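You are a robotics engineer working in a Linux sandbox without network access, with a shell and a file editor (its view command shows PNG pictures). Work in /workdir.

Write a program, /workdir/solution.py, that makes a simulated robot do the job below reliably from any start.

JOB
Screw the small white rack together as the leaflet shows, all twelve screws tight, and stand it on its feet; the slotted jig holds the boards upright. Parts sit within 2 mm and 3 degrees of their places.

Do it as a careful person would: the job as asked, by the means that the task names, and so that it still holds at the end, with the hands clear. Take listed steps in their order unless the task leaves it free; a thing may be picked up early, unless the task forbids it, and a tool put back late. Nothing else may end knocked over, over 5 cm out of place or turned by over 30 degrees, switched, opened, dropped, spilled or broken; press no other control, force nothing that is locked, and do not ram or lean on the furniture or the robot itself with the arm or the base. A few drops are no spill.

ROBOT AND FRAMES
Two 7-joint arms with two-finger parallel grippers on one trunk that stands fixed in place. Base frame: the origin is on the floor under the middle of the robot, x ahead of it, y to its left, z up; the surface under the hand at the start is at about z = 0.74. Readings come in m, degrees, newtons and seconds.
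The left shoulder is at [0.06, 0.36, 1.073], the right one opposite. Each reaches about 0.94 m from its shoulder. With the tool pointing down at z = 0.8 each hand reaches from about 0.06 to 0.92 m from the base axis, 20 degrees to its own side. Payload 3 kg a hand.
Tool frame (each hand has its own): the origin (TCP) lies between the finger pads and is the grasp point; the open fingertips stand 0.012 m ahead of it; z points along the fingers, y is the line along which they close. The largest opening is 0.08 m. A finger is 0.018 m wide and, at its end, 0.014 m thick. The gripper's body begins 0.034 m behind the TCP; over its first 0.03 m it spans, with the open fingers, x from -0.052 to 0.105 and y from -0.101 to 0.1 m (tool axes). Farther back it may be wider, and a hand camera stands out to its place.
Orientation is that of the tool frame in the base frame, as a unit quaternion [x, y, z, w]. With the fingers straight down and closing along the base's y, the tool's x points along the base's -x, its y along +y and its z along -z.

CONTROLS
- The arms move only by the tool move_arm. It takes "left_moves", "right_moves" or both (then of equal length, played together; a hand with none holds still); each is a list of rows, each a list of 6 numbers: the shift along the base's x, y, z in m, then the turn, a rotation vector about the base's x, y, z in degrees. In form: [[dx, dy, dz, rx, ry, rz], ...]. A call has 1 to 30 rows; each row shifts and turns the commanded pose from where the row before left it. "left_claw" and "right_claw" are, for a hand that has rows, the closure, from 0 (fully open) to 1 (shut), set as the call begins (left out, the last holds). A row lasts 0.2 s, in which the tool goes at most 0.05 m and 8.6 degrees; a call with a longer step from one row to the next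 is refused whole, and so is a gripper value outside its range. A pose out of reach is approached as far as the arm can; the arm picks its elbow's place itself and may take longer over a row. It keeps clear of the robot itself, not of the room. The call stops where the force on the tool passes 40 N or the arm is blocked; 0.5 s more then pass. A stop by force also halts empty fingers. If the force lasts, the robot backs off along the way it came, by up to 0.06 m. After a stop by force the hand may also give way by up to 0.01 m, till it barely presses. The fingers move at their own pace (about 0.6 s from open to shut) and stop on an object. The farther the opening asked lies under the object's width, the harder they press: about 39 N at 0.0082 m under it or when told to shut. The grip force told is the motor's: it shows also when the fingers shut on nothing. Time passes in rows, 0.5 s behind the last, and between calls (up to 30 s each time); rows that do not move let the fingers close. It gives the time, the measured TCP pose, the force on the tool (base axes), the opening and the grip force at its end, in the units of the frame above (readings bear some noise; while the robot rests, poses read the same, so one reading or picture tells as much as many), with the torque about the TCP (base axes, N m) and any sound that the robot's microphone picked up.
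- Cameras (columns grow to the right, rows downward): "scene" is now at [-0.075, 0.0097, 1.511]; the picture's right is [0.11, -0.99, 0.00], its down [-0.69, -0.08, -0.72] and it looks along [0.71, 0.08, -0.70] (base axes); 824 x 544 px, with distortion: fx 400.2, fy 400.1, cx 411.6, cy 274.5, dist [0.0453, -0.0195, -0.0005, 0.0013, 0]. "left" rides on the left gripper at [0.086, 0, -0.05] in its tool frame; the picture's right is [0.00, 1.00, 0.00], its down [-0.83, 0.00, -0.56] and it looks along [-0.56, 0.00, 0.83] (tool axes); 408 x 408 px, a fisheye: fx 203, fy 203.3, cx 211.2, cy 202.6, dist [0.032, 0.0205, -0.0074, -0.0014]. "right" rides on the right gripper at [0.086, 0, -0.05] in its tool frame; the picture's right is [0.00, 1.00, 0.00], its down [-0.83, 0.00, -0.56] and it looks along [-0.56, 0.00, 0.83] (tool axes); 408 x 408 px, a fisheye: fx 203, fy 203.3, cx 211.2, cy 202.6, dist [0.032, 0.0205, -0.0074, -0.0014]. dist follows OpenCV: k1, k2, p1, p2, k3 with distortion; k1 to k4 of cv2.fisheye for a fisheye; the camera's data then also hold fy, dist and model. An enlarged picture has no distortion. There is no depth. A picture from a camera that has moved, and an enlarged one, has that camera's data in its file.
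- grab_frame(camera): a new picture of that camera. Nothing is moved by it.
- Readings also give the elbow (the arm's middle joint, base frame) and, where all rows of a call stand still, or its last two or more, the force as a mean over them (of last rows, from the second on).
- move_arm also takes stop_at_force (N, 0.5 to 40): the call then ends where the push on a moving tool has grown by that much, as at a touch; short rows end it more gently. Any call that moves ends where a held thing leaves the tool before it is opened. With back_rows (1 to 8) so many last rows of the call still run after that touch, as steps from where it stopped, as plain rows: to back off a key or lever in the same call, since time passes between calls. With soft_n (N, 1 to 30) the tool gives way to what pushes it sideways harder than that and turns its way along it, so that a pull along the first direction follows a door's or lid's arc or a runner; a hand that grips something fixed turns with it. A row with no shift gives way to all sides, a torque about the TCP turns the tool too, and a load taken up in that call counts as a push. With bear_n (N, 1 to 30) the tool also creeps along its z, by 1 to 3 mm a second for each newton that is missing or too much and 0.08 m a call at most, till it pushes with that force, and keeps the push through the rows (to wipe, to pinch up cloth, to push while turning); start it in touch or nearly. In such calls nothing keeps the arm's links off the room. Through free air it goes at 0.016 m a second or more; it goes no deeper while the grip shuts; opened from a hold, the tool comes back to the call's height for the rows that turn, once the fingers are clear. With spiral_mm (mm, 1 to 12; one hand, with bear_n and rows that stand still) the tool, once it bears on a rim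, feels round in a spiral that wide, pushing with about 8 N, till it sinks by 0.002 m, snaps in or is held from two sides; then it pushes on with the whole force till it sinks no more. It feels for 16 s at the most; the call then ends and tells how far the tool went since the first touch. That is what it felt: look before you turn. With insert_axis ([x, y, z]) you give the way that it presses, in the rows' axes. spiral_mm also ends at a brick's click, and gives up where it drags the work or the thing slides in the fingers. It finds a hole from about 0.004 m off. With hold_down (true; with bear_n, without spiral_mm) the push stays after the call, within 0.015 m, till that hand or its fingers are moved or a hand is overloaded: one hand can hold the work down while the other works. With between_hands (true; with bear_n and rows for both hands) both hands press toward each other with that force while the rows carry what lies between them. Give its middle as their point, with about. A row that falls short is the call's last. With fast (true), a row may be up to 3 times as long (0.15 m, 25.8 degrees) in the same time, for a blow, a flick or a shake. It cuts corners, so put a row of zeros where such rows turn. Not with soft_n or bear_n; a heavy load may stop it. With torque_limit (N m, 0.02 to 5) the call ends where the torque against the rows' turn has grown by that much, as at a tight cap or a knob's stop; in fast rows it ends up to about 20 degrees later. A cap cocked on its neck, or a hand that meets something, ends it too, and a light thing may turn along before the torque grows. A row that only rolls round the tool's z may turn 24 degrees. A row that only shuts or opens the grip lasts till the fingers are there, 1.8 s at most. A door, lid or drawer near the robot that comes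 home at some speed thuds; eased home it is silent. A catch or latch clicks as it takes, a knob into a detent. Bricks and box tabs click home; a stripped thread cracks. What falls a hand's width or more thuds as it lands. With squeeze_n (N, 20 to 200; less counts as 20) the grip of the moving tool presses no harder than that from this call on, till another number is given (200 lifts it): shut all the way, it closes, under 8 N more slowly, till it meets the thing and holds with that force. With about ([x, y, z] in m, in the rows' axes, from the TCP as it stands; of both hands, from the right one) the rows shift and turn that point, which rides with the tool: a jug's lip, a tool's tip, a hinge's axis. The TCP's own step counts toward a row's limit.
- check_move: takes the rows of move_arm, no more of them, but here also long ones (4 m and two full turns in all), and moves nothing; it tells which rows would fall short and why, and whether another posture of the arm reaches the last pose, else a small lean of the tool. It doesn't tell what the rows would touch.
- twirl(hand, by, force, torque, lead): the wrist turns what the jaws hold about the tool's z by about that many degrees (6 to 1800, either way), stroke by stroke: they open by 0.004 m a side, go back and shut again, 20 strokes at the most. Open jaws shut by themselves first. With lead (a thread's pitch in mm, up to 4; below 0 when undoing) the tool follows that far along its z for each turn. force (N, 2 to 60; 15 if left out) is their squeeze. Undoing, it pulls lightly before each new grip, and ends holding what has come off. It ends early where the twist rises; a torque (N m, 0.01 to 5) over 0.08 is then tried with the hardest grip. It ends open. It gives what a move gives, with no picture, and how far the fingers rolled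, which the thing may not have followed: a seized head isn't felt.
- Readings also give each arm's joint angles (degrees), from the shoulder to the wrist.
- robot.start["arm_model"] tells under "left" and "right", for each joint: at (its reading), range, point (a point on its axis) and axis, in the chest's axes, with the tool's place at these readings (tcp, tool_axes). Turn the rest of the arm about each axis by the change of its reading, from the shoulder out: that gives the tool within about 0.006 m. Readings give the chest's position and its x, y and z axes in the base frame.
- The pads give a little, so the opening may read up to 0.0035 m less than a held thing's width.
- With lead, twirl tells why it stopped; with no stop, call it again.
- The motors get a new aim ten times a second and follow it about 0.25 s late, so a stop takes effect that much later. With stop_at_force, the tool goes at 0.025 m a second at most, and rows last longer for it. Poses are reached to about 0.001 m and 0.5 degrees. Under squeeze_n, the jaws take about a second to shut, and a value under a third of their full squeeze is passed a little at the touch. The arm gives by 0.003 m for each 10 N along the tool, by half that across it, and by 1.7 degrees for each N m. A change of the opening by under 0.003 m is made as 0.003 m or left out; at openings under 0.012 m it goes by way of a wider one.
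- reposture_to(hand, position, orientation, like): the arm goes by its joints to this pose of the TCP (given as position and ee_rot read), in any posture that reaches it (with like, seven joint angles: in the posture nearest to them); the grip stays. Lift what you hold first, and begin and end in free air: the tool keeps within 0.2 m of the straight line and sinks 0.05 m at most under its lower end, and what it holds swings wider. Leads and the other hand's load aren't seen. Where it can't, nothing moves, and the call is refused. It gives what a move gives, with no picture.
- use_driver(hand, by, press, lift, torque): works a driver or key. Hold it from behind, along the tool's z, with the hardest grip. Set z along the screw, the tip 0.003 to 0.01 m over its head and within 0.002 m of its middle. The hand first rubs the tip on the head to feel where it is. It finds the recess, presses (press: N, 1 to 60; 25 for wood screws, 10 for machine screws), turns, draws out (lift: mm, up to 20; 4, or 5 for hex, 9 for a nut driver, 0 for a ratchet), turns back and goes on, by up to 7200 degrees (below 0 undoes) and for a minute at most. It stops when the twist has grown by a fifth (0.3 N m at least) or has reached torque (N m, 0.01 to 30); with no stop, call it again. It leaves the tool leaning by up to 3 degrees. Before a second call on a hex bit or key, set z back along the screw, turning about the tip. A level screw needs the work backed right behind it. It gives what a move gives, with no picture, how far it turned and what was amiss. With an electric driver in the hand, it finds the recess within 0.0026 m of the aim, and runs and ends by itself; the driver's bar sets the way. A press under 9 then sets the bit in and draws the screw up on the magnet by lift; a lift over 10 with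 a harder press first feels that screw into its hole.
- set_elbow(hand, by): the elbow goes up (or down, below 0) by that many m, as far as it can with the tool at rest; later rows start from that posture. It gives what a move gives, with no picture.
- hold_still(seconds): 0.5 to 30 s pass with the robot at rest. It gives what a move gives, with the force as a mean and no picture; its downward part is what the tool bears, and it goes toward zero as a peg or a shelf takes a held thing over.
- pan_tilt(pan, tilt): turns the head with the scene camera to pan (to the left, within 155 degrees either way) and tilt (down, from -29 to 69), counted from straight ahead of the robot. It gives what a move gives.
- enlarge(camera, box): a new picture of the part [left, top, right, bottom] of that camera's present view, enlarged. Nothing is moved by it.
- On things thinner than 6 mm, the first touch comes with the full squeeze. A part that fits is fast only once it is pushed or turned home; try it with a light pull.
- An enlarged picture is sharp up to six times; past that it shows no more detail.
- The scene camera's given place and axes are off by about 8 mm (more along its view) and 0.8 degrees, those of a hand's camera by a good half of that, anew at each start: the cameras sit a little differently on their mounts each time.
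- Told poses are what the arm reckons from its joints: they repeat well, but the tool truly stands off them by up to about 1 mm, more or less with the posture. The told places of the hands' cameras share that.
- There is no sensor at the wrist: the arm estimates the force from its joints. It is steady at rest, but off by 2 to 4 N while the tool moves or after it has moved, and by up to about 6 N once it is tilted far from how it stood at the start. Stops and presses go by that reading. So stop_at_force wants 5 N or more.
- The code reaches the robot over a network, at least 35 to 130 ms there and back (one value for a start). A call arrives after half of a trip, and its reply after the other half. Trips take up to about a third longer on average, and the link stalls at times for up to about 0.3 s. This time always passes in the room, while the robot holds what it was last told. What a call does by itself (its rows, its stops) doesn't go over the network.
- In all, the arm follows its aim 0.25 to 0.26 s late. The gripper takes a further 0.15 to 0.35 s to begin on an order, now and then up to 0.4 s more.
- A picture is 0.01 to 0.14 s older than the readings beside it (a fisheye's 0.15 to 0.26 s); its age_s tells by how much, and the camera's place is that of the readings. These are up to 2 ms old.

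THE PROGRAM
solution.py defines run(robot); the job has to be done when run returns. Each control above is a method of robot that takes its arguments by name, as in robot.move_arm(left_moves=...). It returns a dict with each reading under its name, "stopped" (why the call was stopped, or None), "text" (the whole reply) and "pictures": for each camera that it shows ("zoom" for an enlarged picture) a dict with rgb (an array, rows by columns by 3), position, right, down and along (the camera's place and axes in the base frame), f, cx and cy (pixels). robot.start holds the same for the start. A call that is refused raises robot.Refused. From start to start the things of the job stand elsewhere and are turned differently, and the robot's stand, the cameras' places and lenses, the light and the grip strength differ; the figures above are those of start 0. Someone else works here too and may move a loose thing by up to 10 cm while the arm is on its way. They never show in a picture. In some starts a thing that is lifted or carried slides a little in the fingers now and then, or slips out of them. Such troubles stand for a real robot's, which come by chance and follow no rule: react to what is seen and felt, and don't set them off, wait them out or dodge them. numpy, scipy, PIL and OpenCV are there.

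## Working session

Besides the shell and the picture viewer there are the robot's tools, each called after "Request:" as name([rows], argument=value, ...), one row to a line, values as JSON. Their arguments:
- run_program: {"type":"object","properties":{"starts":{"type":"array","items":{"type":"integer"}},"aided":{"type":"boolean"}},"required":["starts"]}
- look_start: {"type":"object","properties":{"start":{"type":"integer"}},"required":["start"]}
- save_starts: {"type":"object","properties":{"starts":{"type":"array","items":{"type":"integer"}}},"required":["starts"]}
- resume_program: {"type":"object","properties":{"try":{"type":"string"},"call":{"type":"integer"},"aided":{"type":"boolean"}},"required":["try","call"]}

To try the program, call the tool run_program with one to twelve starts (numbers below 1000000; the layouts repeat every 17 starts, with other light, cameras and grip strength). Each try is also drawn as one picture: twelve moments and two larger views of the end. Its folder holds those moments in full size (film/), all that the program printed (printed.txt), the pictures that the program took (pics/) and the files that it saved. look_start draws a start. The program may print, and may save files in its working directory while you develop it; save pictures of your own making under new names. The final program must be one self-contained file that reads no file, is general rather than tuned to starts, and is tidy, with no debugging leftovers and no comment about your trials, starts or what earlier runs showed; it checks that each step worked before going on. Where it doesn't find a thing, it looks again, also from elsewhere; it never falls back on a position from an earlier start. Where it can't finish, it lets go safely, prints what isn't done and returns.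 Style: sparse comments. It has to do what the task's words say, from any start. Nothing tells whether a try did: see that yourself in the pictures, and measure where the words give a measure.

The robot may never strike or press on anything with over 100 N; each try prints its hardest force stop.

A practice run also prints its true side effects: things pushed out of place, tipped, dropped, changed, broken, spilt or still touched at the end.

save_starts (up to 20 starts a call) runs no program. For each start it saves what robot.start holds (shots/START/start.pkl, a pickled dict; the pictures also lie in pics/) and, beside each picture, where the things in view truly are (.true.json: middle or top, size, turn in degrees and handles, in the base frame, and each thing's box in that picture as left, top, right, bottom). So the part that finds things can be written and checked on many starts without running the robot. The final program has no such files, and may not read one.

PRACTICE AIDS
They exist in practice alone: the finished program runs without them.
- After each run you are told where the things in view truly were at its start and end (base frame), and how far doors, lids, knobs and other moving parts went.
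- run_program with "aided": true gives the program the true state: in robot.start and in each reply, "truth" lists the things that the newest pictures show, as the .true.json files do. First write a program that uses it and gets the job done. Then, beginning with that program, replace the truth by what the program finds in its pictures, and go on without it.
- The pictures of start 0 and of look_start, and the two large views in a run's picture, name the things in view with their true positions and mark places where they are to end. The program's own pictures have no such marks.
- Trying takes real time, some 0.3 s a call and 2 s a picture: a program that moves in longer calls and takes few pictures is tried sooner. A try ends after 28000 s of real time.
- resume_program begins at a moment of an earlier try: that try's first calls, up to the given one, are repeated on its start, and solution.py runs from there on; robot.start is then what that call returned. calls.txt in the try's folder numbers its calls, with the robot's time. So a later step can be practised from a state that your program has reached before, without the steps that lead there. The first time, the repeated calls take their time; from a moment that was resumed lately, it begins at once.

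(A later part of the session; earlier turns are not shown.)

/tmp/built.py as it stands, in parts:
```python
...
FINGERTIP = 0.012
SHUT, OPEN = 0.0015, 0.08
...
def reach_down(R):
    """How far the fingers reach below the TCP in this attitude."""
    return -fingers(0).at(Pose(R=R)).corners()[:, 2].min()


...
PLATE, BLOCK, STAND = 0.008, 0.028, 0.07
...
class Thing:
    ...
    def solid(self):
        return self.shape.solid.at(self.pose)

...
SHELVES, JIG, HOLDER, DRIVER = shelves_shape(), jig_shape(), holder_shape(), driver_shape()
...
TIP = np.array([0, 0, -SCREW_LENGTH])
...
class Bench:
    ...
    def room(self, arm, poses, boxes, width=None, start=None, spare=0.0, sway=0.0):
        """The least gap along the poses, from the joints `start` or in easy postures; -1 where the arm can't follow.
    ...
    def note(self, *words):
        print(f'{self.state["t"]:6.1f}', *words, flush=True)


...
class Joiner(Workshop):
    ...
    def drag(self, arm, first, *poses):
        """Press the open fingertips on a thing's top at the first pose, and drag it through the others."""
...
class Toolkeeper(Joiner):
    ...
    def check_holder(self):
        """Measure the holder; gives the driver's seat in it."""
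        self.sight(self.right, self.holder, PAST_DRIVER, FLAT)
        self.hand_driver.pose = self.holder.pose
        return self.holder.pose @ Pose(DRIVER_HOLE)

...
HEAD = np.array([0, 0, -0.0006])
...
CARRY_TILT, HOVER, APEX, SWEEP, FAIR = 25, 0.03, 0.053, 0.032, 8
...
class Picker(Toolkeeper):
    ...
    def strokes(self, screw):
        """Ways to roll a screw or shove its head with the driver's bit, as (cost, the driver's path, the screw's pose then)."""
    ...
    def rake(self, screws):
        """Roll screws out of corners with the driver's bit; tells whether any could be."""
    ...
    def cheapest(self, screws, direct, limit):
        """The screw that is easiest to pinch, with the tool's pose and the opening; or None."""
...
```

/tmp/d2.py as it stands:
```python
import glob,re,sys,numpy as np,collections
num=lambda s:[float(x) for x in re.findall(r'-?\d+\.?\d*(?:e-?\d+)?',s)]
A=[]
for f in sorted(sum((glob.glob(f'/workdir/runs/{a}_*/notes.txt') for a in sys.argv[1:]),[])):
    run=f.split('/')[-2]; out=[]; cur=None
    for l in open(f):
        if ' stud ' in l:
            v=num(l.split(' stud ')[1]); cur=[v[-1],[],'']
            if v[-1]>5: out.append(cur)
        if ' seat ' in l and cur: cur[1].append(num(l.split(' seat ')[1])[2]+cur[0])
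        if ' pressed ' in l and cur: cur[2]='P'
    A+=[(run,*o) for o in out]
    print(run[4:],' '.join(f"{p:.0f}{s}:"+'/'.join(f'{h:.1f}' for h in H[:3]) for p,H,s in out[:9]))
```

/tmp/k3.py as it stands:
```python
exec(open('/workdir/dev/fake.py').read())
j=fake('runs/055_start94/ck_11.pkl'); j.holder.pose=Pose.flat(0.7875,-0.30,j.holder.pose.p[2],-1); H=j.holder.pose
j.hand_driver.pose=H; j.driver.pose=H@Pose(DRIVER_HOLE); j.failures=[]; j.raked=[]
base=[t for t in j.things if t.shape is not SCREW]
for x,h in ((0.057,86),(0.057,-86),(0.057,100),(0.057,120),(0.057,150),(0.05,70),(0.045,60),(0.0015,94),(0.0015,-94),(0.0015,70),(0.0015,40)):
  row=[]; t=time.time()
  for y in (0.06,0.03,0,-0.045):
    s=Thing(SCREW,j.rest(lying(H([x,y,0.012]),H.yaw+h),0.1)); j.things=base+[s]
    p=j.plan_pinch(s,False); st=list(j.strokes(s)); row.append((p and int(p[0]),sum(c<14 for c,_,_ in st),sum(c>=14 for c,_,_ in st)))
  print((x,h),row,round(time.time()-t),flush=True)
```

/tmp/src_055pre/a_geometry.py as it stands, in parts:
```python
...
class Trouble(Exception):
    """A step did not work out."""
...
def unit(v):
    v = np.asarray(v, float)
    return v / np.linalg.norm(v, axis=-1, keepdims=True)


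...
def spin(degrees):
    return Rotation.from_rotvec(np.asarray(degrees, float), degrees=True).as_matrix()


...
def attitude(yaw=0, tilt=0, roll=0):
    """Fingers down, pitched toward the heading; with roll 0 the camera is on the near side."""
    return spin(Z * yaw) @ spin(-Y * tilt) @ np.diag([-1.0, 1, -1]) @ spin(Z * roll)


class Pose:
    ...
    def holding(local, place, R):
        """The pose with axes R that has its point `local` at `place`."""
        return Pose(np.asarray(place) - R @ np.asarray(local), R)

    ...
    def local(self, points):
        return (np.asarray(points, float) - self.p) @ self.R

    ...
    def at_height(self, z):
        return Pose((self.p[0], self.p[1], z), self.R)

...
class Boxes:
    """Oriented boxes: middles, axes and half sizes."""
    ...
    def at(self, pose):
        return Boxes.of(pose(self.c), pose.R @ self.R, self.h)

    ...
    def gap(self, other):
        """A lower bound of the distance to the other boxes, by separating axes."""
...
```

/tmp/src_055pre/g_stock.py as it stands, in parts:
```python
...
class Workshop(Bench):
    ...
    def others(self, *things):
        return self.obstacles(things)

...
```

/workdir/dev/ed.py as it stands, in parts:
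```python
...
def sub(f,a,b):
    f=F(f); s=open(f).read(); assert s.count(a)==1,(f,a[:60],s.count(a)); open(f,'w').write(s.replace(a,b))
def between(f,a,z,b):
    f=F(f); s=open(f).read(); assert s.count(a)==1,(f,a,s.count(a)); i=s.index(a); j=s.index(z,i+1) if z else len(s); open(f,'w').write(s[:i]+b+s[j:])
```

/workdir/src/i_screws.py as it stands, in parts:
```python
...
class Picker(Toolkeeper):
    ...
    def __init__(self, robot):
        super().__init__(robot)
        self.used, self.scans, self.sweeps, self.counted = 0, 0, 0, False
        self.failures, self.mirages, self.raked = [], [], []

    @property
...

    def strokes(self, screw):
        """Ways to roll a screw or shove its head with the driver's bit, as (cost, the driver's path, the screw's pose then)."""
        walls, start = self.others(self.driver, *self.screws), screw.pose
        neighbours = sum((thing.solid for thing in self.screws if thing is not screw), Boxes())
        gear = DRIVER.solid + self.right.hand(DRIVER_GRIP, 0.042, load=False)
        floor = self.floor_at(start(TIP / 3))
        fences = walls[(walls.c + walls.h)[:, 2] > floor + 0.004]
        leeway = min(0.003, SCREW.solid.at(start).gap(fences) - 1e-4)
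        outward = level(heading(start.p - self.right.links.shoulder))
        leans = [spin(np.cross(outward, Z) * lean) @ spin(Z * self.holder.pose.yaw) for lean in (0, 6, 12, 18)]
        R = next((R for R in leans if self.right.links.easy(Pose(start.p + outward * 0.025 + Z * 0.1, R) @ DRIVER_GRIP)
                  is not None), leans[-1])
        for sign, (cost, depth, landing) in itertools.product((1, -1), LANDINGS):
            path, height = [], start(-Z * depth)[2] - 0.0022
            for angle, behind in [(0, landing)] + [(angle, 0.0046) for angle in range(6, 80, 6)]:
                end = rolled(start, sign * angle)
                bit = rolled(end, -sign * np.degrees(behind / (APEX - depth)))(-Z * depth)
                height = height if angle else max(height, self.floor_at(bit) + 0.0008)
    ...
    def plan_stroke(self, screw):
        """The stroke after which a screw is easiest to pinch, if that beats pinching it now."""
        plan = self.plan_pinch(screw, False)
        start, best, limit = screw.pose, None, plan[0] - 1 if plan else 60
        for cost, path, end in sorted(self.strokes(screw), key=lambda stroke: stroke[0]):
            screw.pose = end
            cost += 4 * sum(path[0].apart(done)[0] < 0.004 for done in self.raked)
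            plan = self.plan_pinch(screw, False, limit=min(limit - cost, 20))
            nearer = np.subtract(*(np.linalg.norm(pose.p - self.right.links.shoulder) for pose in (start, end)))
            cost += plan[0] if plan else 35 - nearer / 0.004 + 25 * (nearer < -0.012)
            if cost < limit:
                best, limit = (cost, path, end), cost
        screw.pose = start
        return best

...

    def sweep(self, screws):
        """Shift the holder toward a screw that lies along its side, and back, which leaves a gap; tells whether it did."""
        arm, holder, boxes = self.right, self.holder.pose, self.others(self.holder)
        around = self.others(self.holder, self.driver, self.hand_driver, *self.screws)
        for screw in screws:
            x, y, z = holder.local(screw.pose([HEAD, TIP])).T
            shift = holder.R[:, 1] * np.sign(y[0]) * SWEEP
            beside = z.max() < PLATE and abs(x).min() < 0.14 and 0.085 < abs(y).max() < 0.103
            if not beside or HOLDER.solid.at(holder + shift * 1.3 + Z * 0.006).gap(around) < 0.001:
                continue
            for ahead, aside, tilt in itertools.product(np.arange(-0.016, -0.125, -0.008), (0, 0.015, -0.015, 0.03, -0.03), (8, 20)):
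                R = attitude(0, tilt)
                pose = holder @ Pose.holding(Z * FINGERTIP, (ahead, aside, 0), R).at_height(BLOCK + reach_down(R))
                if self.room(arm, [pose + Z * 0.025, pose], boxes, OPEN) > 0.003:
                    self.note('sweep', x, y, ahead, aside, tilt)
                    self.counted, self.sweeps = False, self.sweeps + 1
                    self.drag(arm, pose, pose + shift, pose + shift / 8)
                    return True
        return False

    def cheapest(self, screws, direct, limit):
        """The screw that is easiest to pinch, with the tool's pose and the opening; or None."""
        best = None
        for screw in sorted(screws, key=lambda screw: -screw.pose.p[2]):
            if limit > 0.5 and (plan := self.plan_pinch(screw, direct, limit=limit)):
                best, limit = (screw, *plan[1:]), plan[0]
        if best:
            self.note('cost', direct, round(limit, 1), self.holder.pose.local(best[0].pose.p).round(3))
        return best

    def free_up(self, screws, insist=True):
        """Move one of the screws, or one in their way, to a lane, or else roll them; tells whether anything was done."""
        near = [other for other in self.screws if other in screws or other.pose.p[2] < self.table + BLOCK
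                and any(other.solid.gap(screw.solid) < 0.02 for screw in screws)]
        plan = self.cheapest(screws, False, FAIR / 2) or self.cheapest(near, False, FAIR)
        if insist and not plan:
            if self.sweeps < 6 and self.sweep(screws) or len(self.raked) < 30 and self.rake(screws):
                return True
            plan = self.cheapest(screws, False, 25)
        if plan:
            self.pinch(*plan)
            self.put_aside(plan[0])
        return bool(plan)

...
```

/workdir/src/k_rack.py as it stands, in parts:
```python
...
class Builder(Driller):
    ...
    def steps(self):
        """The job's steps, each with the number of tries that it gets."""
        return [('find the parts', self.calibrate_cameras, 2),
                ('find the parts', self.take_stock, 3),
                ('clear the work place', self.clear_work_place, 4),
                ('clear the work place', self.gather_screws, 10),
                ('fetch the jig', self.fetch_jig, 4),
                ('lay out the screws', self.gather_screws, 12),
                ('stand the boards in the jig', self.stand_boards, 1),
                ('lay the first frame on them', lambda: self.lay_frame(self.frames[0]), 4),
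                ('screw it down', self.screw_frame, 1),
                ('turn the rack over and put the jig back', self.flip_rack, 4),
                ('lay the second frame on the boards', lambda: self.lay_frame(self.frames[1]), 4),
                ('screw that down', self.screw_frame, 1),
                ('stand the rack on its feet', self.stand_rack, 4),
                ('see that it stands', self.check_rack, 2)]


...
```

```bash
cd /workdir; cat > /tmp/p.py <<'E'
exec(open('/workdir/dev/ed.py').read())
sub('i_s',"""    def strokes(self, screw):
""","""    def strokes(self, screw, least_lean):
""")
sub('i_s',"""spin(Z * self.holder.pose.yaw) for lean in (0, 6, 12, 18)]""","""spin(Z * self.holder.pose.yaw) for lean in range(least_lean, 19, 6)]""")
sub('i_s',"""        for cost, path, end in sorted(self.strokes(screw), key=lambda stroke: stroke[0]):
""","""        for cost, path, end in sorted(list(self.strokes(screw, 0)) or self.strokes(screw, 12), key=lambda stroke: stroke[0]):
""")
between('i_s',"    def sweep(self, screws):","    def cheapest(",'''    def slide_holder(self, *shifts):
        """Drag the holder by its block to places so far from its present one; tells whether there was room to."""
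        arm, holder, boxes = self.right, self.holder.pose, self.others(self.holder)
        around = self.others(self.holder, self.driver, self.hand_driver, *self.screws)
        if HOLDER.solid.at(holder + shifts[0] + unit(shifts[0]) * 0.01 + Z * 0.006).gap(around) < 0.001:
            return False
        for ahead, aside, tilt in itertools.product(np.arange(-0.016, -0.125, -0.008), (0, 0.015, -0.015, 0.03, -0.03), (8, 20)):
            R = attitude(0, tilt)
            pose = holder @ Pose.holding(Z * FINGERTIP, (ahead, aside, 0), R).at_height(BLOCK + reach_down(R))
            if self.room(arm, [pose + Z * 0.025, pose], boxes, OPEN) > 0.003 < self.room(arm, [pose + shifts[0]], around, OPEN):
                self.note('slide', np.round(shifts, 3).tolist(), ahead, aside, tilt)
                self.counted = False
                self.drag(arm, pose, *(pose + shift for shift in shifts))
                for thing in (self.holder, self.driver, self.hand_driver):
                    thing.pose += shifts[-1]
                return True
        return False

    def sweep(self, screws):
        """Shift the holder toward a screw that lies along its side, and back, which leaves a gap; tells whether it did."""
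        holder = self.holder.pose
        for screw in screws:
            x, y, z = holder.local(screw.pose([HEAD, TIP])).T
            shift = holder.R[:, 1] * np.sign(y[0]) * SWEEP
            if z.max() < PLATE and abs(x).min() < 0.14 and 0.085 < abs(y).max() < 0.103 and self.slide_holder(shift, shift / 8):
                self.sweeps += 1
                return True
        return False

    def make_room(self, screws):
        """Shift the holder away from the rack where screws lie on that side; tells whether it did."""
        holder = self.holder.pose
        near = Boxes([(-0.145, 0.145), (0.09, 0.22), (0.1, 0.2)]).at(holder).gap(self.others(self.holder, self.driver)) < 0
        if (self.holder_home is None and near and any(holder.local(screw.pose.p)[1] > 0.02 for screw in screws)
                and self.slide_holder(-Y * 0.055)):
            self.holder_home = holder.p
            return True
        return False

    def return_holder(self):
        if self.holder_home is not None:
            self.driver.pose = self.check_holder()
            shift = (self.holder_home - self.holder.pose.p) * [1, 1, 0]
            if np.linalg.norm(shift) > 0.025:
                self.slide_holder(shift * 0.8)
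                raise Trouble('the screw holder is not back in its place')

''')
sub('i_s',"""            if self.sweeps < 6 and self.sweep(screws) or len(self.raked) < 30 and self.rake(screws):
""","""            if self.make_room(screws) or self.sweeps < 6 and self.sweep(screws) or len(self.raked) < 30 and self.rake(screws):
""")
sub('i_s',"""        self.failures, self.mirages, self.raked = [], [], []
""","""        self.failures, self.mirages, self.raked, self.holder_home = [], [], [], None
""")
E
cat dev/ed.py; python3 /tmp/p.py; sed -i 's/list(j.strokes(s))/list(j.strokes(s,0)) or list(j.strokes(s,12))/' /tmp/k3.py; python3 /tmp/k3.py; grep -n "def sight" -A22 src/g_stock.py; grep -n "def __add__\|def __iadd__" -A3 src/a_geometry.py
```

```text
import glob
def F(f): return glob.glob(f'/workdir/src/{f}*.py')[0]
def sub(f,a,b):
    f=F(f); s=open(f).read(); assert s.count(a)==1,(f,a[:60],s.count(a)); open(f,'w').write(s.replace(a,b))
def between(f,a,z,b):
    f=F(f); s=open(f).read(); assert s.count(a)==1,(f,a,s.count(a)); i=s.index(a); j=s.index(z,i+1) if z else len(s); open(f,'w').write(s[:i]+b+s[j:])
(0.057, 86) [(None, 0, 2), (None, 0, 2), (None, 0, 2), (None, 0, 2)] 2
(0.057, -86) [(None, 0, 2), (None, 0, 2), (None, 0, 2), (None, 0, 2)] 2
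(0.057, 100) [(None, 6, 1), (None, 0, 1), (None, 0, 1), (None, 0, 1)] 3
(0.057, 120) [(14, 10, 0), (None, 10, 0), (None, 10, 0), (None, 10, 0)] 3
(0.057, 150) [(9, 20, 0), (None, 20, 0), (5, 20, 0), (8, 15, 0)] 3
(0.05, 70) [(None, 0, 2), (None, 0, 2), (None, 0, 2), (None, 0, 2)] 2
(0.045, 60) [(None, 12, 2), (None, 12, 2), (10, 12, 2), (12, 6, 2)] 3
(0.0015, 94) [(11, 0, 2), (18, 0, 2), (18, 0, 2), (18, 0, 2)] 7
(0.0015, -94) [(18, 0, 2), (18, 0, 2), (18, 0, 2), (18, 0, 2)] 7
(0.0015, 70) [(6, 10, 0), (9, 10, 0), (9, 10, 0), (9, 10, 0)] 3
(0.0015, 40) [(4, 20, 0), (5, 20, 0), (5, 20, 0), (5, 20, 0)] 3
153:    def sight(self, arm, thing, stance, free=LEVEL, width=None, moved=False):
154-        """Measure a thing with the hand's camera, searching for it if it has moved; gives the views."""
155-        for pose in self.places(arm, thing, width, moved):
156-            thing.pose = pose
157-            if self.take_stance(arm, pose.p, stance, width):
158-                views = self.glance(arm, thing)
159-                if self.fit(thing, views, free, holes=5):
160-                    return views
161-        raise Trouble(f'cannot find the {thing.shape.name} again')
95:    def __add__(self, shift):
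96-        return Pose(self.p + shift, self.R)
97-
98-    def __sub__(self, shift):
--
152:    def __add__(self, other):
153-        return Boxes.of(*(np.concatenate([getattr(self, k), getattr(other, k)]) for k in 'cRh'))
154-
155-    def __getitem__(self, keep):
```

```bash
cd /workdir; cat > /tmp/p.py <<'E'
exec(open('/workdir/dev/ed.py').read())
between('i_s',"    def return_holder(self):","    def cheapest(",'''    def return_holder(self):
        if self.holder_home is None:
            return
        for _ in range(4):
            self.driver.pose = self.check_holder()
            shift = (self.holder_home - self.holder.pose.p) * [1, 1, 0]
            self.note('holder off', shift * 1e3)
            if np.linalg.norm(shift) < 0.02:
                return
            self.slide_holder(shift * 0.9)
        raise Trouble('the screw holder does not slide back')

''')
sub('k_',"""                ('see that it stands', self.check_rack, 2)]""","""                ('put the screw holder back', self.return_holder, 2),
                ('see that the rack stands', self.check_rack, 2)]""")
E
python3 /tmp/p.py; grep -n "def others" -A6 src/g_stock.py; grep -n -B3 "fell short" runs/055_start98/notes.txt | cut -c1-170; grep -n "fell short" -B12 -A8 src/b_arm.py
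```

```text
96:    def others(self, *things):
97-        return self.obstacles(things)
98-
99-    def measure(self, thing, pose, views, free, reach, holes=4, least=0.4):
100-        """How well the views bear out a thing near a pose (0: not at all), and the pose. Holes count before edges."""
101-        shape, cover, support = thing.shape, self.others(thing), 0
102-        for arm in (self.left, self.right):
84- 327.0 #232 edges holder 159 0.62 [ 0.7686 -0.2941  0.7393] [ 0.   0.  -0.6]
85- 327.0 #232 holes holder 4 1.0 [ 0.769  -0.294   0.7393] [ 0.    0.   -0.59]
86- 327.0 #233 driver turn 0
87: 342.6 #240 the right arm fell short by 16 mm, 1 degrees; trying again
88: 343.8 #241 the right arm fell short by 15 mm, 2 degrees; trying again
--
90- 347.6 #244 holes holder 4 1.0 [ 0.7692 -0.2937  0.7393] [ 0.    0.   -0.62]
91- 353.8 #250 down stopped in row 4 (right hand): the force on the tool changed by as much as was asked; the commanded pose now lies on the row's line, as far along as t
92- 364.6 #251 spiral [ 0.4397  1.8102 -1.7715]
93: 367.4 #253 the right arm fell short by 30 mm, 2 degrees; trying again
194-            options[f'{self.side}_claw'] = float(np.clip(1 - width / OPEN, 0, 1))
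195-        for first in range(0, len(rows), 30):
196-            stopped = self.bench.call('move_arm', **{f'{self.side}_moves': rows[first:first + 30]}, **options)['stopped']
197-            self.aim = self.told if stopped or 'bear_n' in options else path[min(first + 30, len(path) - 1)]
198-            self.check_hold()
199-            if stopped:
200-                if feel:
201-                    return stopped
202-                raise Bump(stopped)
203-        distance, angle = self.aim.apart(self.told)
204-        if not feel and (distance > 0.012 or angle > 5):
205-            self.aim = self.told
206:            raise Bump(f'the {self.side} arm fell short by {distance * 1000:.0f} mm, {angle:.0f} degrees')
207-        return None
208-
209-    def settle(self, goal, about=(0, 0, 0), tries=2):
210-        """Close in on a pose by the steady camera data; the arm goes in steps of 1 mm and half a degree."""
211-        for _ in range(tries):
212-            now = self.exact()
213-            twist = whole_steps(spin_of(goal.R @ now.R.T), 0.5)
214-            shift = whole_steps(goal(about) - now.turned(spin(twist))(about), 0.001)
```

```bash
cd /workdir; grep -n "sweep\|trying again" runs/055_start101/notes.txt | cut -c1-190; grep -n "recess" -B10 runs/055_start93/notes.txt | cut -c1-110 | head -50
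```

```text
55: 243.6 #181 the screw has rolled; trying again
75: 300.5 #223 sweep [0.0316 0.0609] [0.0961 0.0969] -0.016 0 8
309:1218.0 #954 the screw has rolled; trying again
353:1356.1 #1048 the screw is not where it was; trying again
383:1486.7 #1133 the fingers missed the screw; trying again
406:1594.4 #1205 sweep [0.0413 0.0705] [-0.0964 -0.0931] -0.016 0 8
411:1622.6 #1239 sweep [0.0423 0.0714] [-0.0971 -0.0938] -0.016 0 8
416:1664.7 #1272 sweep [0.0422 0.0714] [-0.0967 -0.0935] -0.016 0 8
443:1817.5 #1370 the screw does not go home; trying again
232- 910.4 #689 bit [-0.9285 -0.0269  1.8182]
233- 913.2 #693 stud 0 [ 1.3718 -0.4134  0.    ] [ 0.7602  0.0748 12.0544]
234- 919.3 #699 seat [ 0.7223 -0.1306  0.3864] [-0.8  1.2  1.3]
235- 923.6 #703 seat [-1.7671 -0.0043  0.0596] [-0.2  0.8  0.7]
236- 929.2 #709 seat [2.2274 0.4577 0.5462] [-0.3 -0.3  1. ]
237- 934.7 #715 seat [-0.6029  1.6553  0.6445] [0.5 0.  0.9]
238- 939.0 #719 seat [-0.1027 -0.9673  0.8808] [0.6 0.4 1.1]
239- 945.6 #726 seat [-1.0415 -0.0218  0.5592] [-0.5  0.6  0.7]
240- 952.4 #733 seat [-1.1928  0.0246  0.5405] [1.  0.5 0.8]
241- 959.2 #740 seat [1.108  0.2114 0.8535] [0.1 0.  1. ]
242: 960.9 #742 the bit does not find the recess; trying again
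--
244- 967.8 #748 bit [ 0.2198  0.0064 -0.4251]
245- 970.5 #752 stud 0 [ 0.7798 -0.5002  0.    ] [ 0.1476  0.0514 11.8917]
246- 976.7 #758 seat [-1.2282  0.1598 -0.0608] [-0.6  1.1  0.4]
247- 981.2 #762 seat [-1.6455 -0.2503  0.0523] [-0.2  1.7  0.4]
248- 985.4 #766 seat [ 0.6117 -0.2792  0.4024] [-0.4  2.2  0.8]
249- 989.7 #770 seat [-0.5908  0.602  -0.1861] [-1.1  1.3  0.2]
250- 994.2 #774 seat [-0.7208 -0.361   0.3428] [-1.8  1.8  0.5]
251- 998.6 #778 seat [-0.3216 -0.3635 -0.0438] [-1.4  1.7  1.1]
252-1003.1 #782 seat [-1.0465  0.1458  0.2166] [0.  1.4 0.4]
253-1007.6 #786 seat [ 1.7791 -0.0171  0.6178] [0.3 0.7 0.6]
254:1009.1 #788 the bit does not find the recess; trying again
--
282-1131.2 #891 bit [-0.1318 -0.0038  0.2515]
283-1134.0 #895 stud 3 [-0.0169 -0.0952  0.    ] [ 0.949  -0.0607 11.9034]
284-1140.2 #901 seat [-0.6339  0.408   0.1781] [-0.1  0.9  0.6]
285-1145.6 #907 seat [-0.8295  0.9358  0.0981] [1.  0.6 0.3]
286-1151.3 #913 seat [1.7351 0.9556 1.0934] [0.4 0.2 0.8]
287-1157.9 #920 seat [-0.7686  1.2666 -0.1057] [ 0.2  0.9 -0.2]
288-1163.5 #926 seat [ 0.7381 -1.2504  0.5842] [0.5 0.9 0.1]
289-1170.4 #933 seat [-0.2473 -0.2839 -0.1249] [-0.9  0.9  0.2]
290-1174.8 #937 seat [-1.3606 -0.1593  0.199 ] [0.  0.1 0.3]
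291-1181.6 #944 seat [-0.1119  0.0366  0.1143] [-0.6  1.  -0.1]
292:1183.3 #946 the bit does not find the recess; trying again
--
301-1218.4 #974 bit [-0.2402 -0.0069  0.4557]
302-1221.2 #978 stud 4 [-0.3025  0.0001  0.    ] [ 0.5959  0.7203 11.898 ]
303-1226.2 #983 seat [-0.1709  0.5257 -0.0283] [0.7 0.  0. ]
304-1230.7 #987 seat [-1.657  -0.1877  0.0424] [1.3 1.1 0.8]
305-1236.1 #993 seat [-0.5569 -0.1005  0.0499] [0.8 0.8 0.1]
306-1242.7 #1000 seat [-0.5567  0.5945  0.3646] [1.2 0.9 0.4]
307-1247.0 #1004 seat [ 0.0838 -1.0072  0.4514] [0.9 0.9 2.4]
308-1253.6 #1011 seat [-0.067  -0.4852  0.1769] [0.7 1.3 0.2]
309-1260.4 #1018 seat [-0.9975 -0.8163  0.1439] [0.5 1.6 2.5]
310-1264.9 #1022 seat [1.6975 0.6865 0.3722] [ 0.9  1.6 -0.2]
311:1266.6 #1024 the bit does not find the recess; trying again
```

```bash
cd /workdir; sed -n '255,281p;293,300p;312,345p' runs/055_start93/notes.txt | cut -c1-100; grep -c "seat" runs/055_start*/notes.txt; python3 /tmp/d2.py 055 | tail -30 | cut -c1-200
```

```text
1010.4 #790 bit [ 0.109  -0.1971  0.    ]
1016.0 #794 bit [ 0.1411  0.0041 -0.2738]
1018.7 #798 stud 0 [ 0.4801 -0.0405  0.    ] [ 0.1105 -0.0412 11.9827]
1024.9 #804 seat [-0.8209  0.2587 -0.1407] [-0.2 -0.2  0.3]
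1029.4 #808 seat [-1.0499 -0.3924 -0.2359] [-0.3  0.5  0.2]
1036.2 #815 seat [-0.0896  0.5074 -0.3369] [-1.5  0.6  0.1]
1043.0 #822 seat [-0.3825 -0.1398 -1.9626] [0.  0.6 1.2]
1049.7 #824 run -2.9565018799337928 [-1.1 -1.8 23.9] [-0.4, 0.53, 0.77]
1051.8 #825 run -3.148734241140705 [-0.6 -1.8 25.4] [-0.36, 0.06, 0.7]
1057.8 #832 stud 0 [-0.1397 -0.2587  0.    ] [ 0.1305 -0.0294 -0.5145]
1059.3 #834 bit [-1.6091 -0.4404  0.    ]
1065.0 #838 bit [-0.099  -0.0029  0.1915]
1067.8 #842 stud 1 [-0.0079 -0.4282  0.    ] [ 0.8997 -1.2233 12.059 ]
1071.6 #845 seat [-0.7017 -0.0264 -0.0371] [0.3 1.4 1.4]
1076.0 #849 seat [-1.3342 -0.4162 -1.7412] [0.6 1.5 1.1]
1082.9 #851 run -2.933519277375285 [-0.5 -0.7 23.4] [-0.23, 0.35, 0.74]
1085.1 #852 run -3.3237370171960157 [-0.1 -0.8 24.4] [0.01, 0.32, 0.54]
1087.2 #853 run -3.4289230805351067 [-0.6 -1.6 26.7] [-0.24, 0.42, 0.79]
1093.2 #860 stud 1 [-1.226  -0.1795  0.    ] [ 0.0164 -0.0567 -0.236 ]
1095.1 #862 bit [-1.0588  1.1577 -0.    ]
1100.9 #866 bit [-0.3952 -0.0115  0.7617]
1103.7 #870 stud 2 [0.2558 0.3798 0.    ] [ 0.5814  0.4887 12.2737]
1108.7 #875 seat [-0.5521  0.0788 -1.9109] [-0.4 -0.6  0.4]
1115.6 #877 run -2.6946815217249176 [-0.9 -1.1 22.9] [-0.38, 0.21, 0.82]
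1117.7 #878 run -2.8845259966860937 [-0.6 -2.  24.8] [-0.41, 0.01, 0.94]
1123.8 #885 stud 2 [ 0.5471 -0.0944  0.    ] [ 0.1256 -0.0303 -0.4974]
1125.3 #887 bit [-1.9375 -0.2524  0.    ]
1184.5 #948 bit [-0.3951 -0.8085  0.    ]
1190.2 #952 bit [ 0.088   0.0025 -0.1675]
1193.0 #956 stud 3 [ 0.1873 -0.0116  0.    ] [ 0.9367 -0.2889 12.0016]
1196.8 #959 seat [-0.304   0.2974 -1.9335] [-0.8  1.3  2.7]
1203.7 #961 run -2.4322446004013676 [-1.7 -0.6 23.2] [-0.34, 0.01, 0.48]
1205.8 #962 run -2.6269605792248463 [-0.3 -0.5 23.6] [-0.35, 0.25, 0.95]
1210.8 #968 stud 3 [-0.1784  0.4327  0.    ] [ 0.0396 -0.0634 -0.3091]
1212.7 #970 bit [-1.7704  0.5388 -0.    ]
1267.9 #1026 bit [-0.2989 -0.607   0.    ]
1273.6 #1030 bit [ 0.1229  0.0035 -0.2322]
1276.4 #1034 stud 4 [ 0.2891 -0.0601  0.    ] [ 0.0878  0.0198 11.7084]
1280.2 #1037 seat [-0.6643 -0.7757 -0.345 ] [ 0.5 -0.1  0.1]
1284.7 #1041 seat [-0.5149 -0.3666 -2.1518] [ 0.2  0.6 -1.5]
1291.3 #1043 run -2.6442681977327798 [-0.9 -1.2 24.6] [-0.41, 0.09, 0.78]
1293.5 #1044 run -2.643358293847653 [-0.6 -0.7 24. ] [-0.36, 0.16, 0.75]
1299.6 #1051 stud 4 [0.0438 0.3346 0.    ] [ 0.1699  0.0233 -0.6395]
1301.2 #1053 bit [-1.0571  0.3656  0.    ]
1306.9 #1057 bit [ 0.087   0.0025 -0.1642]
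1309.7 #1061 stud 5 [-0.8698  0.1483  0.    ] [ 0.0573 -0.9982 11.8819]
1313.5 #1064 seat [-0.3763  0.4467 -1.8448] [0.4 0.8 2.3]
1320.2 #1066 run -2.7414374616273607 [-1. -1. 25.] [-0.22, 0.43, 0.8]
1322.3 #1067 run -2.7414374616273607 [-0.8 -0.9 25. ] [-0.16, 0.3, 0.77]
1328.5 #1074 stud 5 [ 0.1656 -0.1861  0.    ] [-0.0799 -0.1442 -0.0108]
1331.4 #1076 edges holder 185 0.77 [ 0.7294 -0.2985  0.7376] [ 0.    0.   -0.54]
1331.4 #1076 holes holder 3 1.0 [ 0.7299 -0.2984  0.7376] [ 0.    0.   -0.53]
1339.9 #1082 down stopped in row 18 (right hand): the force on the tool changed by as much as was as
1344.5 #1086 edges holder 191 0.76 [ 0.7296 -0.2985  0.7376] [ 0.    0.   -0.56]
1344.5 #1086 holes holder 2 1.0 [ 0.73   -0.2985  0.7376] [ 0.   0.  -0.6]
1344.5 #1087 driver turn 0
1344.5 #1087 CK 9
1344.5 #1087 STEP 9 turn the rack over and put the jig back cpu 155 wall 01:11:33
1351.6 #1093 holes first frame 6 1.0 [ 0.6194 -0.0092  0.9312] [ 0.    0.   94.76]
1356.9 #1096 rack 0.5198776758409785 170 [ 0.4998 -1.1297  0.    ] -0.16671485109780804
1366.8 #1100 pushed [-0.0056 -0.0022 -0.0004] [-1.6 -1.9  0.3]
1369.7 #1101 lifted [ 1.4  0.3 -8.9] [0.32, -0.05, 0.25]
1374.4 #1103 above [ 2.  -0.3 -8.2] [0.44, -0.01, 0.15]
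1383.1 #1105 turned [  1.3  -1.5 -10.3] [0.48, -0.2, 0.4] [  54.8   24.7  -10.5  127.7 -130.2   67.6
1387.2 #1107 down stopped in row 8 (left hand): the force on the tool changed by as much as was aske
1390.3 #1109 CK 10
1390.3 #1109 STEP 10 lay the second frame on the boards cpu 156 wall 01:13:04
1398.6 #1115 edges boards 183 0.78 [0.6131 0.0106 0.9232] [ -0.    -0.   -90.63]
1398.6 #1115 holes boards 6 1.0 [0.613  0.0105 0.9232] [ -0.   -0.  -90.6]
runs/055_start100/notes.txt:9
runs/055_start101/notes.txt:20
runs/055_start102/notes.txt:13
runs/055_start103/notes.txt:42
runs/055_start92/notes.txt:13
runs/055_start93/notes.txt:56
runs/055_start94/notes.txt:15
runs/055_start95/notes.txt:14
runs/055_start96/notes.txt:13
runs/055_start97/notes.txt:12
runs/055_start98/notes.txt:33
runs/055_start99/notes.txt:12
start100 14:10.5 13:10.4 13:10.4 13:10.9 13:10.6 14:10.6 14:10.9 14:10.4 13:6.0
start101 13:10.7 15P:13.7 13:11.0 13:12.7/12.9/13.3 13:10.7 13:10.6 13:10.6 12: 12:10.2
start102 13:10.5 13:10.5 13:11.2 13:10.1 13:13.2/10.2 13:10.7 13:10.1 13:10.8 13:10.5
start103 13:10.9 13:12.7/12.6/13.5 13:10.9 13:13.2/12.9/10.7 14:12.8/12.8/10.8 13:13.2/12.8/13.4 13:12.5/12.3/12.7 14:10.6 16P:15.4/12.8
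start92 12:9.1 12:9.2 12:9.7 12:9.5 12:9.5 12:8.6 12:9.2 12:12.7/9.4 12:9.4
start93 12:12.4/12.1/12.6 12:11.8/11.9/12.3 12:11.8/11.7/11.6 12:12.0/10.3 12:10.4 12:12.1/12.0/13.0 12:10.1 12:11.9/11.9/11.9 12:11.4/9.6
start94 12:10.4 12:12.3/9.9 12:11.8/12.1/10.4 12:10.7 11:11.4/11.7/12.1 12:11.6/9.7
start95 13:11.3 13:10.8 13:10.8 13:10.6 13:10.7 13:10.7 13:11.0 12: 12:10.5/10.2
start96 13:10.3 13:10.2 13:10.6 13:10.6 13:10.5 14:13.0/9.9 16:10.5 13:10.2 13:10.2
start97 13:10.3 13:10.1 13:10.3 14:10.2 13:10.3 13:9.8 13:10.6 13:10.2 13:11.0
start98 15:10.9 12:11.7/10.0 14:13.2/11.0 12:9.8 12:11.0/9.8 12:12.0/12.0/12.4 12:9.7 12:9.6 12:11.6/11.5/12.3
start99 12:10.4 13:10.4 13:10.5 13:11.1 12:10.0 12:10.1 12:10.4 12:10.2 12:10.0
```

```bash
cd /workdir; awk '$1>=234 && $1<=253' runs/055_start98/moves.txt | cut -c1-200; sed -n 1,120p src/b_arm.py
```

```text
234 move_arm r [0.8282, -0.2485, 0.9943] q [2.0, 32.5, 6.2, 96.4, -24.4, 17.7, 27.9] F [-1.5, -0.4, 1.1] w 0.0661  
235 move_arm r [0.8622, -0.2499, 0.9457] q [2.8, 42.6, 5.1, 87.0, -24.3, 17.0, 27.3] F [-0.5, 0.2, 2.3] w 0.0661  
237 move_arm r [0.8622, -0.249, 0.9457] q [3.1, 42.6, 4.9, 86.9, -24.5, 17.1, 27.5] F [-0.7, -1.1, 2.1] w 0.042  
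238 move_arm r [0.8626, -0.2493, 1.0212] q [1.2, 36.4, 8.1, 86.0, -21.4, 24.3, 23.7] F [-0.2, -0.3, -2.8] w 0.042  
239 move_arm r [0.8295, -0.3154, 1.0064] q [-4.5, 30.8, 7.7, 99.1, -19.2, 14.3, 17.8] F [-2.5, 0.0, 40.4] w 0.042  
240 move_arm r [0.83, -0.3147, 1.0058] q [-5.3, 30.8, 8.6, 99.2, -18.4, 14.0, 17.2] F [-0.1, 0.9, 21.4] w 0.042  
241 move_arm r [0.8291, -0.3164, 1.0068] q [-5.3, 30.5, 8.8, 98.5, -18.0, 16.9, 16.6] F [-1.0, 0.6, -2.2] w 0.042  
242 move_arm r [0.8289, -0.316, 1.0229] q [-5.7, 29.2, 9.5, 98.1, -17.3, 18.6, 15.9] F [-1.5, 0.8, -3.0] w 0.042  
243 move_arm r [0.7697, -0.2933, 1.1155] q [-7.8, 13.3, 13.8, 108.0, -11.1, 24.5, 10.3] F [-0.7, 0.7, -0.8] w 0.042  
245 move_arm r [0.8622, -0.2485, 1.0201] q [2.5, 36.4, 6.6, 86.1, -20.8, 24.1, 23.5] F [-0.3, -0.7, -2.3] w 0.042  
247 move_arm r [0.8632, -0.249, 1.0113] q [2.6, 37.2, 6.2, 86.1, -21.0, 23.3, 23.8] F [0.4, -0.2, -1.7] w 0.042  
249 move_arm r [0.8634, -0.2482, 1.0103] q [2.7, 37.3, 6.2, 86.0, -21.1, 23.3, 23.9] F [0.5, -0.3, -1.8] w 0.042  
250 move_arm r [0.8631, -0.2472, 1.0057] q [3.0, 37.6, 5.9, 86.1, -21.2, 22.9, 24.1] F [-0.6, 0.0, -1.6] w 0.042 stopped in row 4 (right hand): the force on the tool changed by as much as was asked; t
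251 move_arm r [0.8631, -0.2469, 0.9439] q [6.0, 42.8, 1.4, 87.3, -23.8, 15.1, 27.9] F [-0.7, 0.1, -0.5] w 0.042 stopped in row 3 (right hand): it sank and bears again, or is held from two sides; the 
252 move_arm r [0.8631, -0.2469, 0.944] q [5.9, 42.8, 1.4, 87.3, -23.8, 15.1, 27.8] F [-0.7, 0.2, 1.2] w 0.0661  
253 move_arm r [0.8277, -0.2464, 0.9921] q [6.1, 32.4, 1.6, 97.3, -23.9, 15.5, 28.4] F [-0.4, -1.1, 0.4] w 0.0661  


# ---------------------------------------------------------------- the arms

JOINT_RANGE = np.array([[-164, 164], [-99, 99], [-164, 164], [38, 174], [-164, 164], [-33, 179], [-209, 119.0]])
UPPER_ARM, FOREARM, WRIST = np.array([[0.0825, 0, 0.316], [-0.0825, 0, 0.384], [-0.088, 0, 0.207]])
FINGERTIP = 0.012
SHUT, OPEN = 0.0015, 0.08
CAMERA = Pose((0.0863, 0, -0.0506), spin(-Y * 34.24) @ spin(Z * 90))
HAND = Boxes([(-0.022, 0.022), (-0.104, 0.104), (-0.07, -0.0355)],
             [(-0.029, 0.029), (-0.104, 0.104), (-0.15, -0.07)],
             [(-0.053, -0.02), (-0.018, 0.018), (-0.084, -0.044)],
             [(0.02, 0.085), (-0.009, 0.009), (-0.1, -0.068)],
             [(-0.046, 0.046), (-0.046, 0.046), (-0.3, -0.11)]
             ) + Boxes([(-0.0135, 0.0135), (-0.0135, 0.0135), (-0.026, -0.004)]).at(CAMERA)
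FINGER = Boxes([(-0.009, 0.009), (0, 0.0148), (-0.006, FINGERTIP)],
               [(-0.01, 0.01), (0, 0.02), (-0.016, -0.006)],
               [(-0.0105, 0.0105), (0, 0.026), (-0.034, -0.016)])


def fingers(width):
    middles = FINGER.c + Y * width / 2
    return Boxes.of(middles, FINGER.R, FINGER.h) + Boxes.of(middles * [1, -1, 1], FINGER.R, FINGER.h)


def reach_down(R):
    """How far the fingers reach below the TCP in this attitude."""
    return -fingers(0).at(Pose(R=R)).corners()[:, 2].min()


def turn_z(angle):
    c, s, zero = np.cos(angle), np.sin(angle), np.zeros_like(angle)
    return np.stack([c, -s, zero, s, c, zero, zero, zero, zero + 1], -1).reshape(np.shape(angle) + (3, 3))


def turn_y(angle):
    c, s, zero = np.cos(angle), np.sin(angle), np.zeros_like(angle)
    return np.stack([c, zero, s, zero, zero + 1, zero, -s, zero, c], -1).reshape(np.shape(angle) + (3, 3))


class Linkage:
    """Kinematics of one arm; sign is +1 for the right one."""

    def __init__(self, sign):
        self.sign = sign
        self.shoulder = np.array([0.06, -0.36 * sign, 1.073])

    def frames(self, joints):
        q, s = np.radians(joints), self.sign
        upper = turn_z(s * q[0]) @ turn_y(q[1]) @ turn_z(s * q[2])
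        fore = upper @ turn_y(q[3])
        last = fore @ turn_z(s * q[4]) @ turn_y(q[5])
        elbow = self.shoulder + upper @ UPPER_ARM
        wrist = elbow + fore @ FOREARM
        return (Pose(wrist, fore), Pose(wrist, fore @ turn_z(s * q[4])), Pose(wrist, last),
                Pose(wrist + last @ WRIST, last @ turn_z(s * q[6])))

    def boxes(self, joints):
        fore, tube, last, _ = self.frames(joints)
        side = sorted(self.sign * np.array([-0.06, 0.125]))
        return (Boxes([(-0.06, 0.15), (-0.08, 0.08), (-0.45, -0.22)]).at(fore)
                + Boxes([(-0.058, 0.058), side, (-0.24, 0.04)], [(-0.04, 0.04), side, (0.04, 0.055)]).at(tube)
                + Boxes([(-0.09, 0.05), (-0.05, 0.05), (-0.05, 0.055)]).at(last))

    def postures(self, pose, margin=4):
        """All joint sets that reach the pose, one for each step of the last joint."""
        s, q7 = self.sign, np.radians(np.arange(-208, 119, 1.0))
        last = pose.R @ turn_z(-s * q7)
        back = np.einsum('nij,ni->nj', last, self.shoulder - pose.p + last @ WRIST)
        a, b = np.linalg.norm(UPPER_ARM), np.linalg.norm(FOREARM)
        cosine = ((back * back).sum(1) - a * a - b * b) / (2 * a * b)
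        q4 = np.arccos(np.clip(cosine, -1, 1)) + np.arcsin(UPPER_ARM[0] / a) - np.arcsin(FOREARM[0] / b)
        seen = -FOREARM - turn_y(-q4) @ UPPER_ARM
        share = seen[:, 2] / np.hypot(back[:, 0], back[:, 2])
        good = (abs(cosine) < 1) & (abs(share) < 1)
        q7, last, back, q4, seen, share = (v[good] for v in (q7, last, back, q4, seen, share))
        found = []
        for branch in (1, -1):
            q6 = np.arctan2(-back[:, 0], back[:, 2]) + branch * np.arccos(share)
            u = np.einsum('nij,nj->ni', turn_y(q6), back)
            q5 = np.arctan2(seen[:, 1], seen[:, 0]) - np.arctan2(u[:, 1], u[:, 0])
            upper = last @ turn_y(-q6) @ turn_z(-q5) @ turn_y(-q4)
            for e in (1, -1):
                found.append(np.c_[s * np.arctan2(e * upper[:, 1, 2], e * upper[:, 0, 2]),
                                   e * np.arccos(np.clip(upper[:, 2, 2], -1, 1)),
                                   s * np.arctan2(e * upper[:, 2, 1], -e * upper[:, 2, 0]), q4, s * q5, q6, q7])
        joints = np.degrees(np.vstack(found))
        joints[:, :6] = wrap(joints[:, :6])
        return joints[((joints > JOINT_RANGE[:, 0] + margin) & (joints < JOINT_RANGE[:, 1] - margin)).all(1)]

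    def easy(self, pose, margin=4):
        """The posture with the elbow up and the wrist unflipped, or None."""
        joints = self.postures(pose, margin)
        # With the upper arm upright, the first joint can stand in for the third.
        twist = np.radians(joints[:, 2])
        upright = (abs(joints[:, 1] * np.sin(twist)) < 0.6) & (abs(joints[:, 1]) < 5)
        joints[upright, :3] = np.c_[wrap(joints[:, 0] + joints[:, 2]), joints[:, 1] * np.cos(twist), 0 * twist][upright]
        joints = joints[(abs(joints[:, 4]) < 75) & (abs(joints[:, 2]) < 50) & (abs(joints[:, 0]) < 75)]
        return joints[(joints[:, 2] ** 2 + 0.1 * joints[:, 4] ** 2).argmin()] if len(joints) else None

    def roomy(self, pose):
        """Postures far from the joints' limits and from a straight wrist, the best first."""
        joints = self.postures(pose)
        slack = np.minimum(joints - JOINT_RANGE[:, 0], JOINT_RANGE[:, 1] - joints)
        cost = ((np.maximum(30 - slack, 0) ** 2).sum(1) + np.maximum(30 - joints[:, 5], 0) ** 2
                + 0.1 * joints[:, 2] ** 2 + 0.05 * joints[:, 0] ** 2)
        return joints[cost.argsort()]

    def nearest(self, pose, start):
        joints = self.postures(pose, 1)
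        return joints[((joints - start) ** 2).sum(1).argmin()] if len(joints) else None


class Arm:
    def __init__(self, bench, side):
        self.bench, self.side = bench, side
        self.links = Linkage(1 if side == 'right' else -1)
        self.mount = CAMERA
        self.held, self.grip, self.held_width, self.taken = None, Pose(), 0.0, Pose()
        self.offset = np.zeros(3)
```

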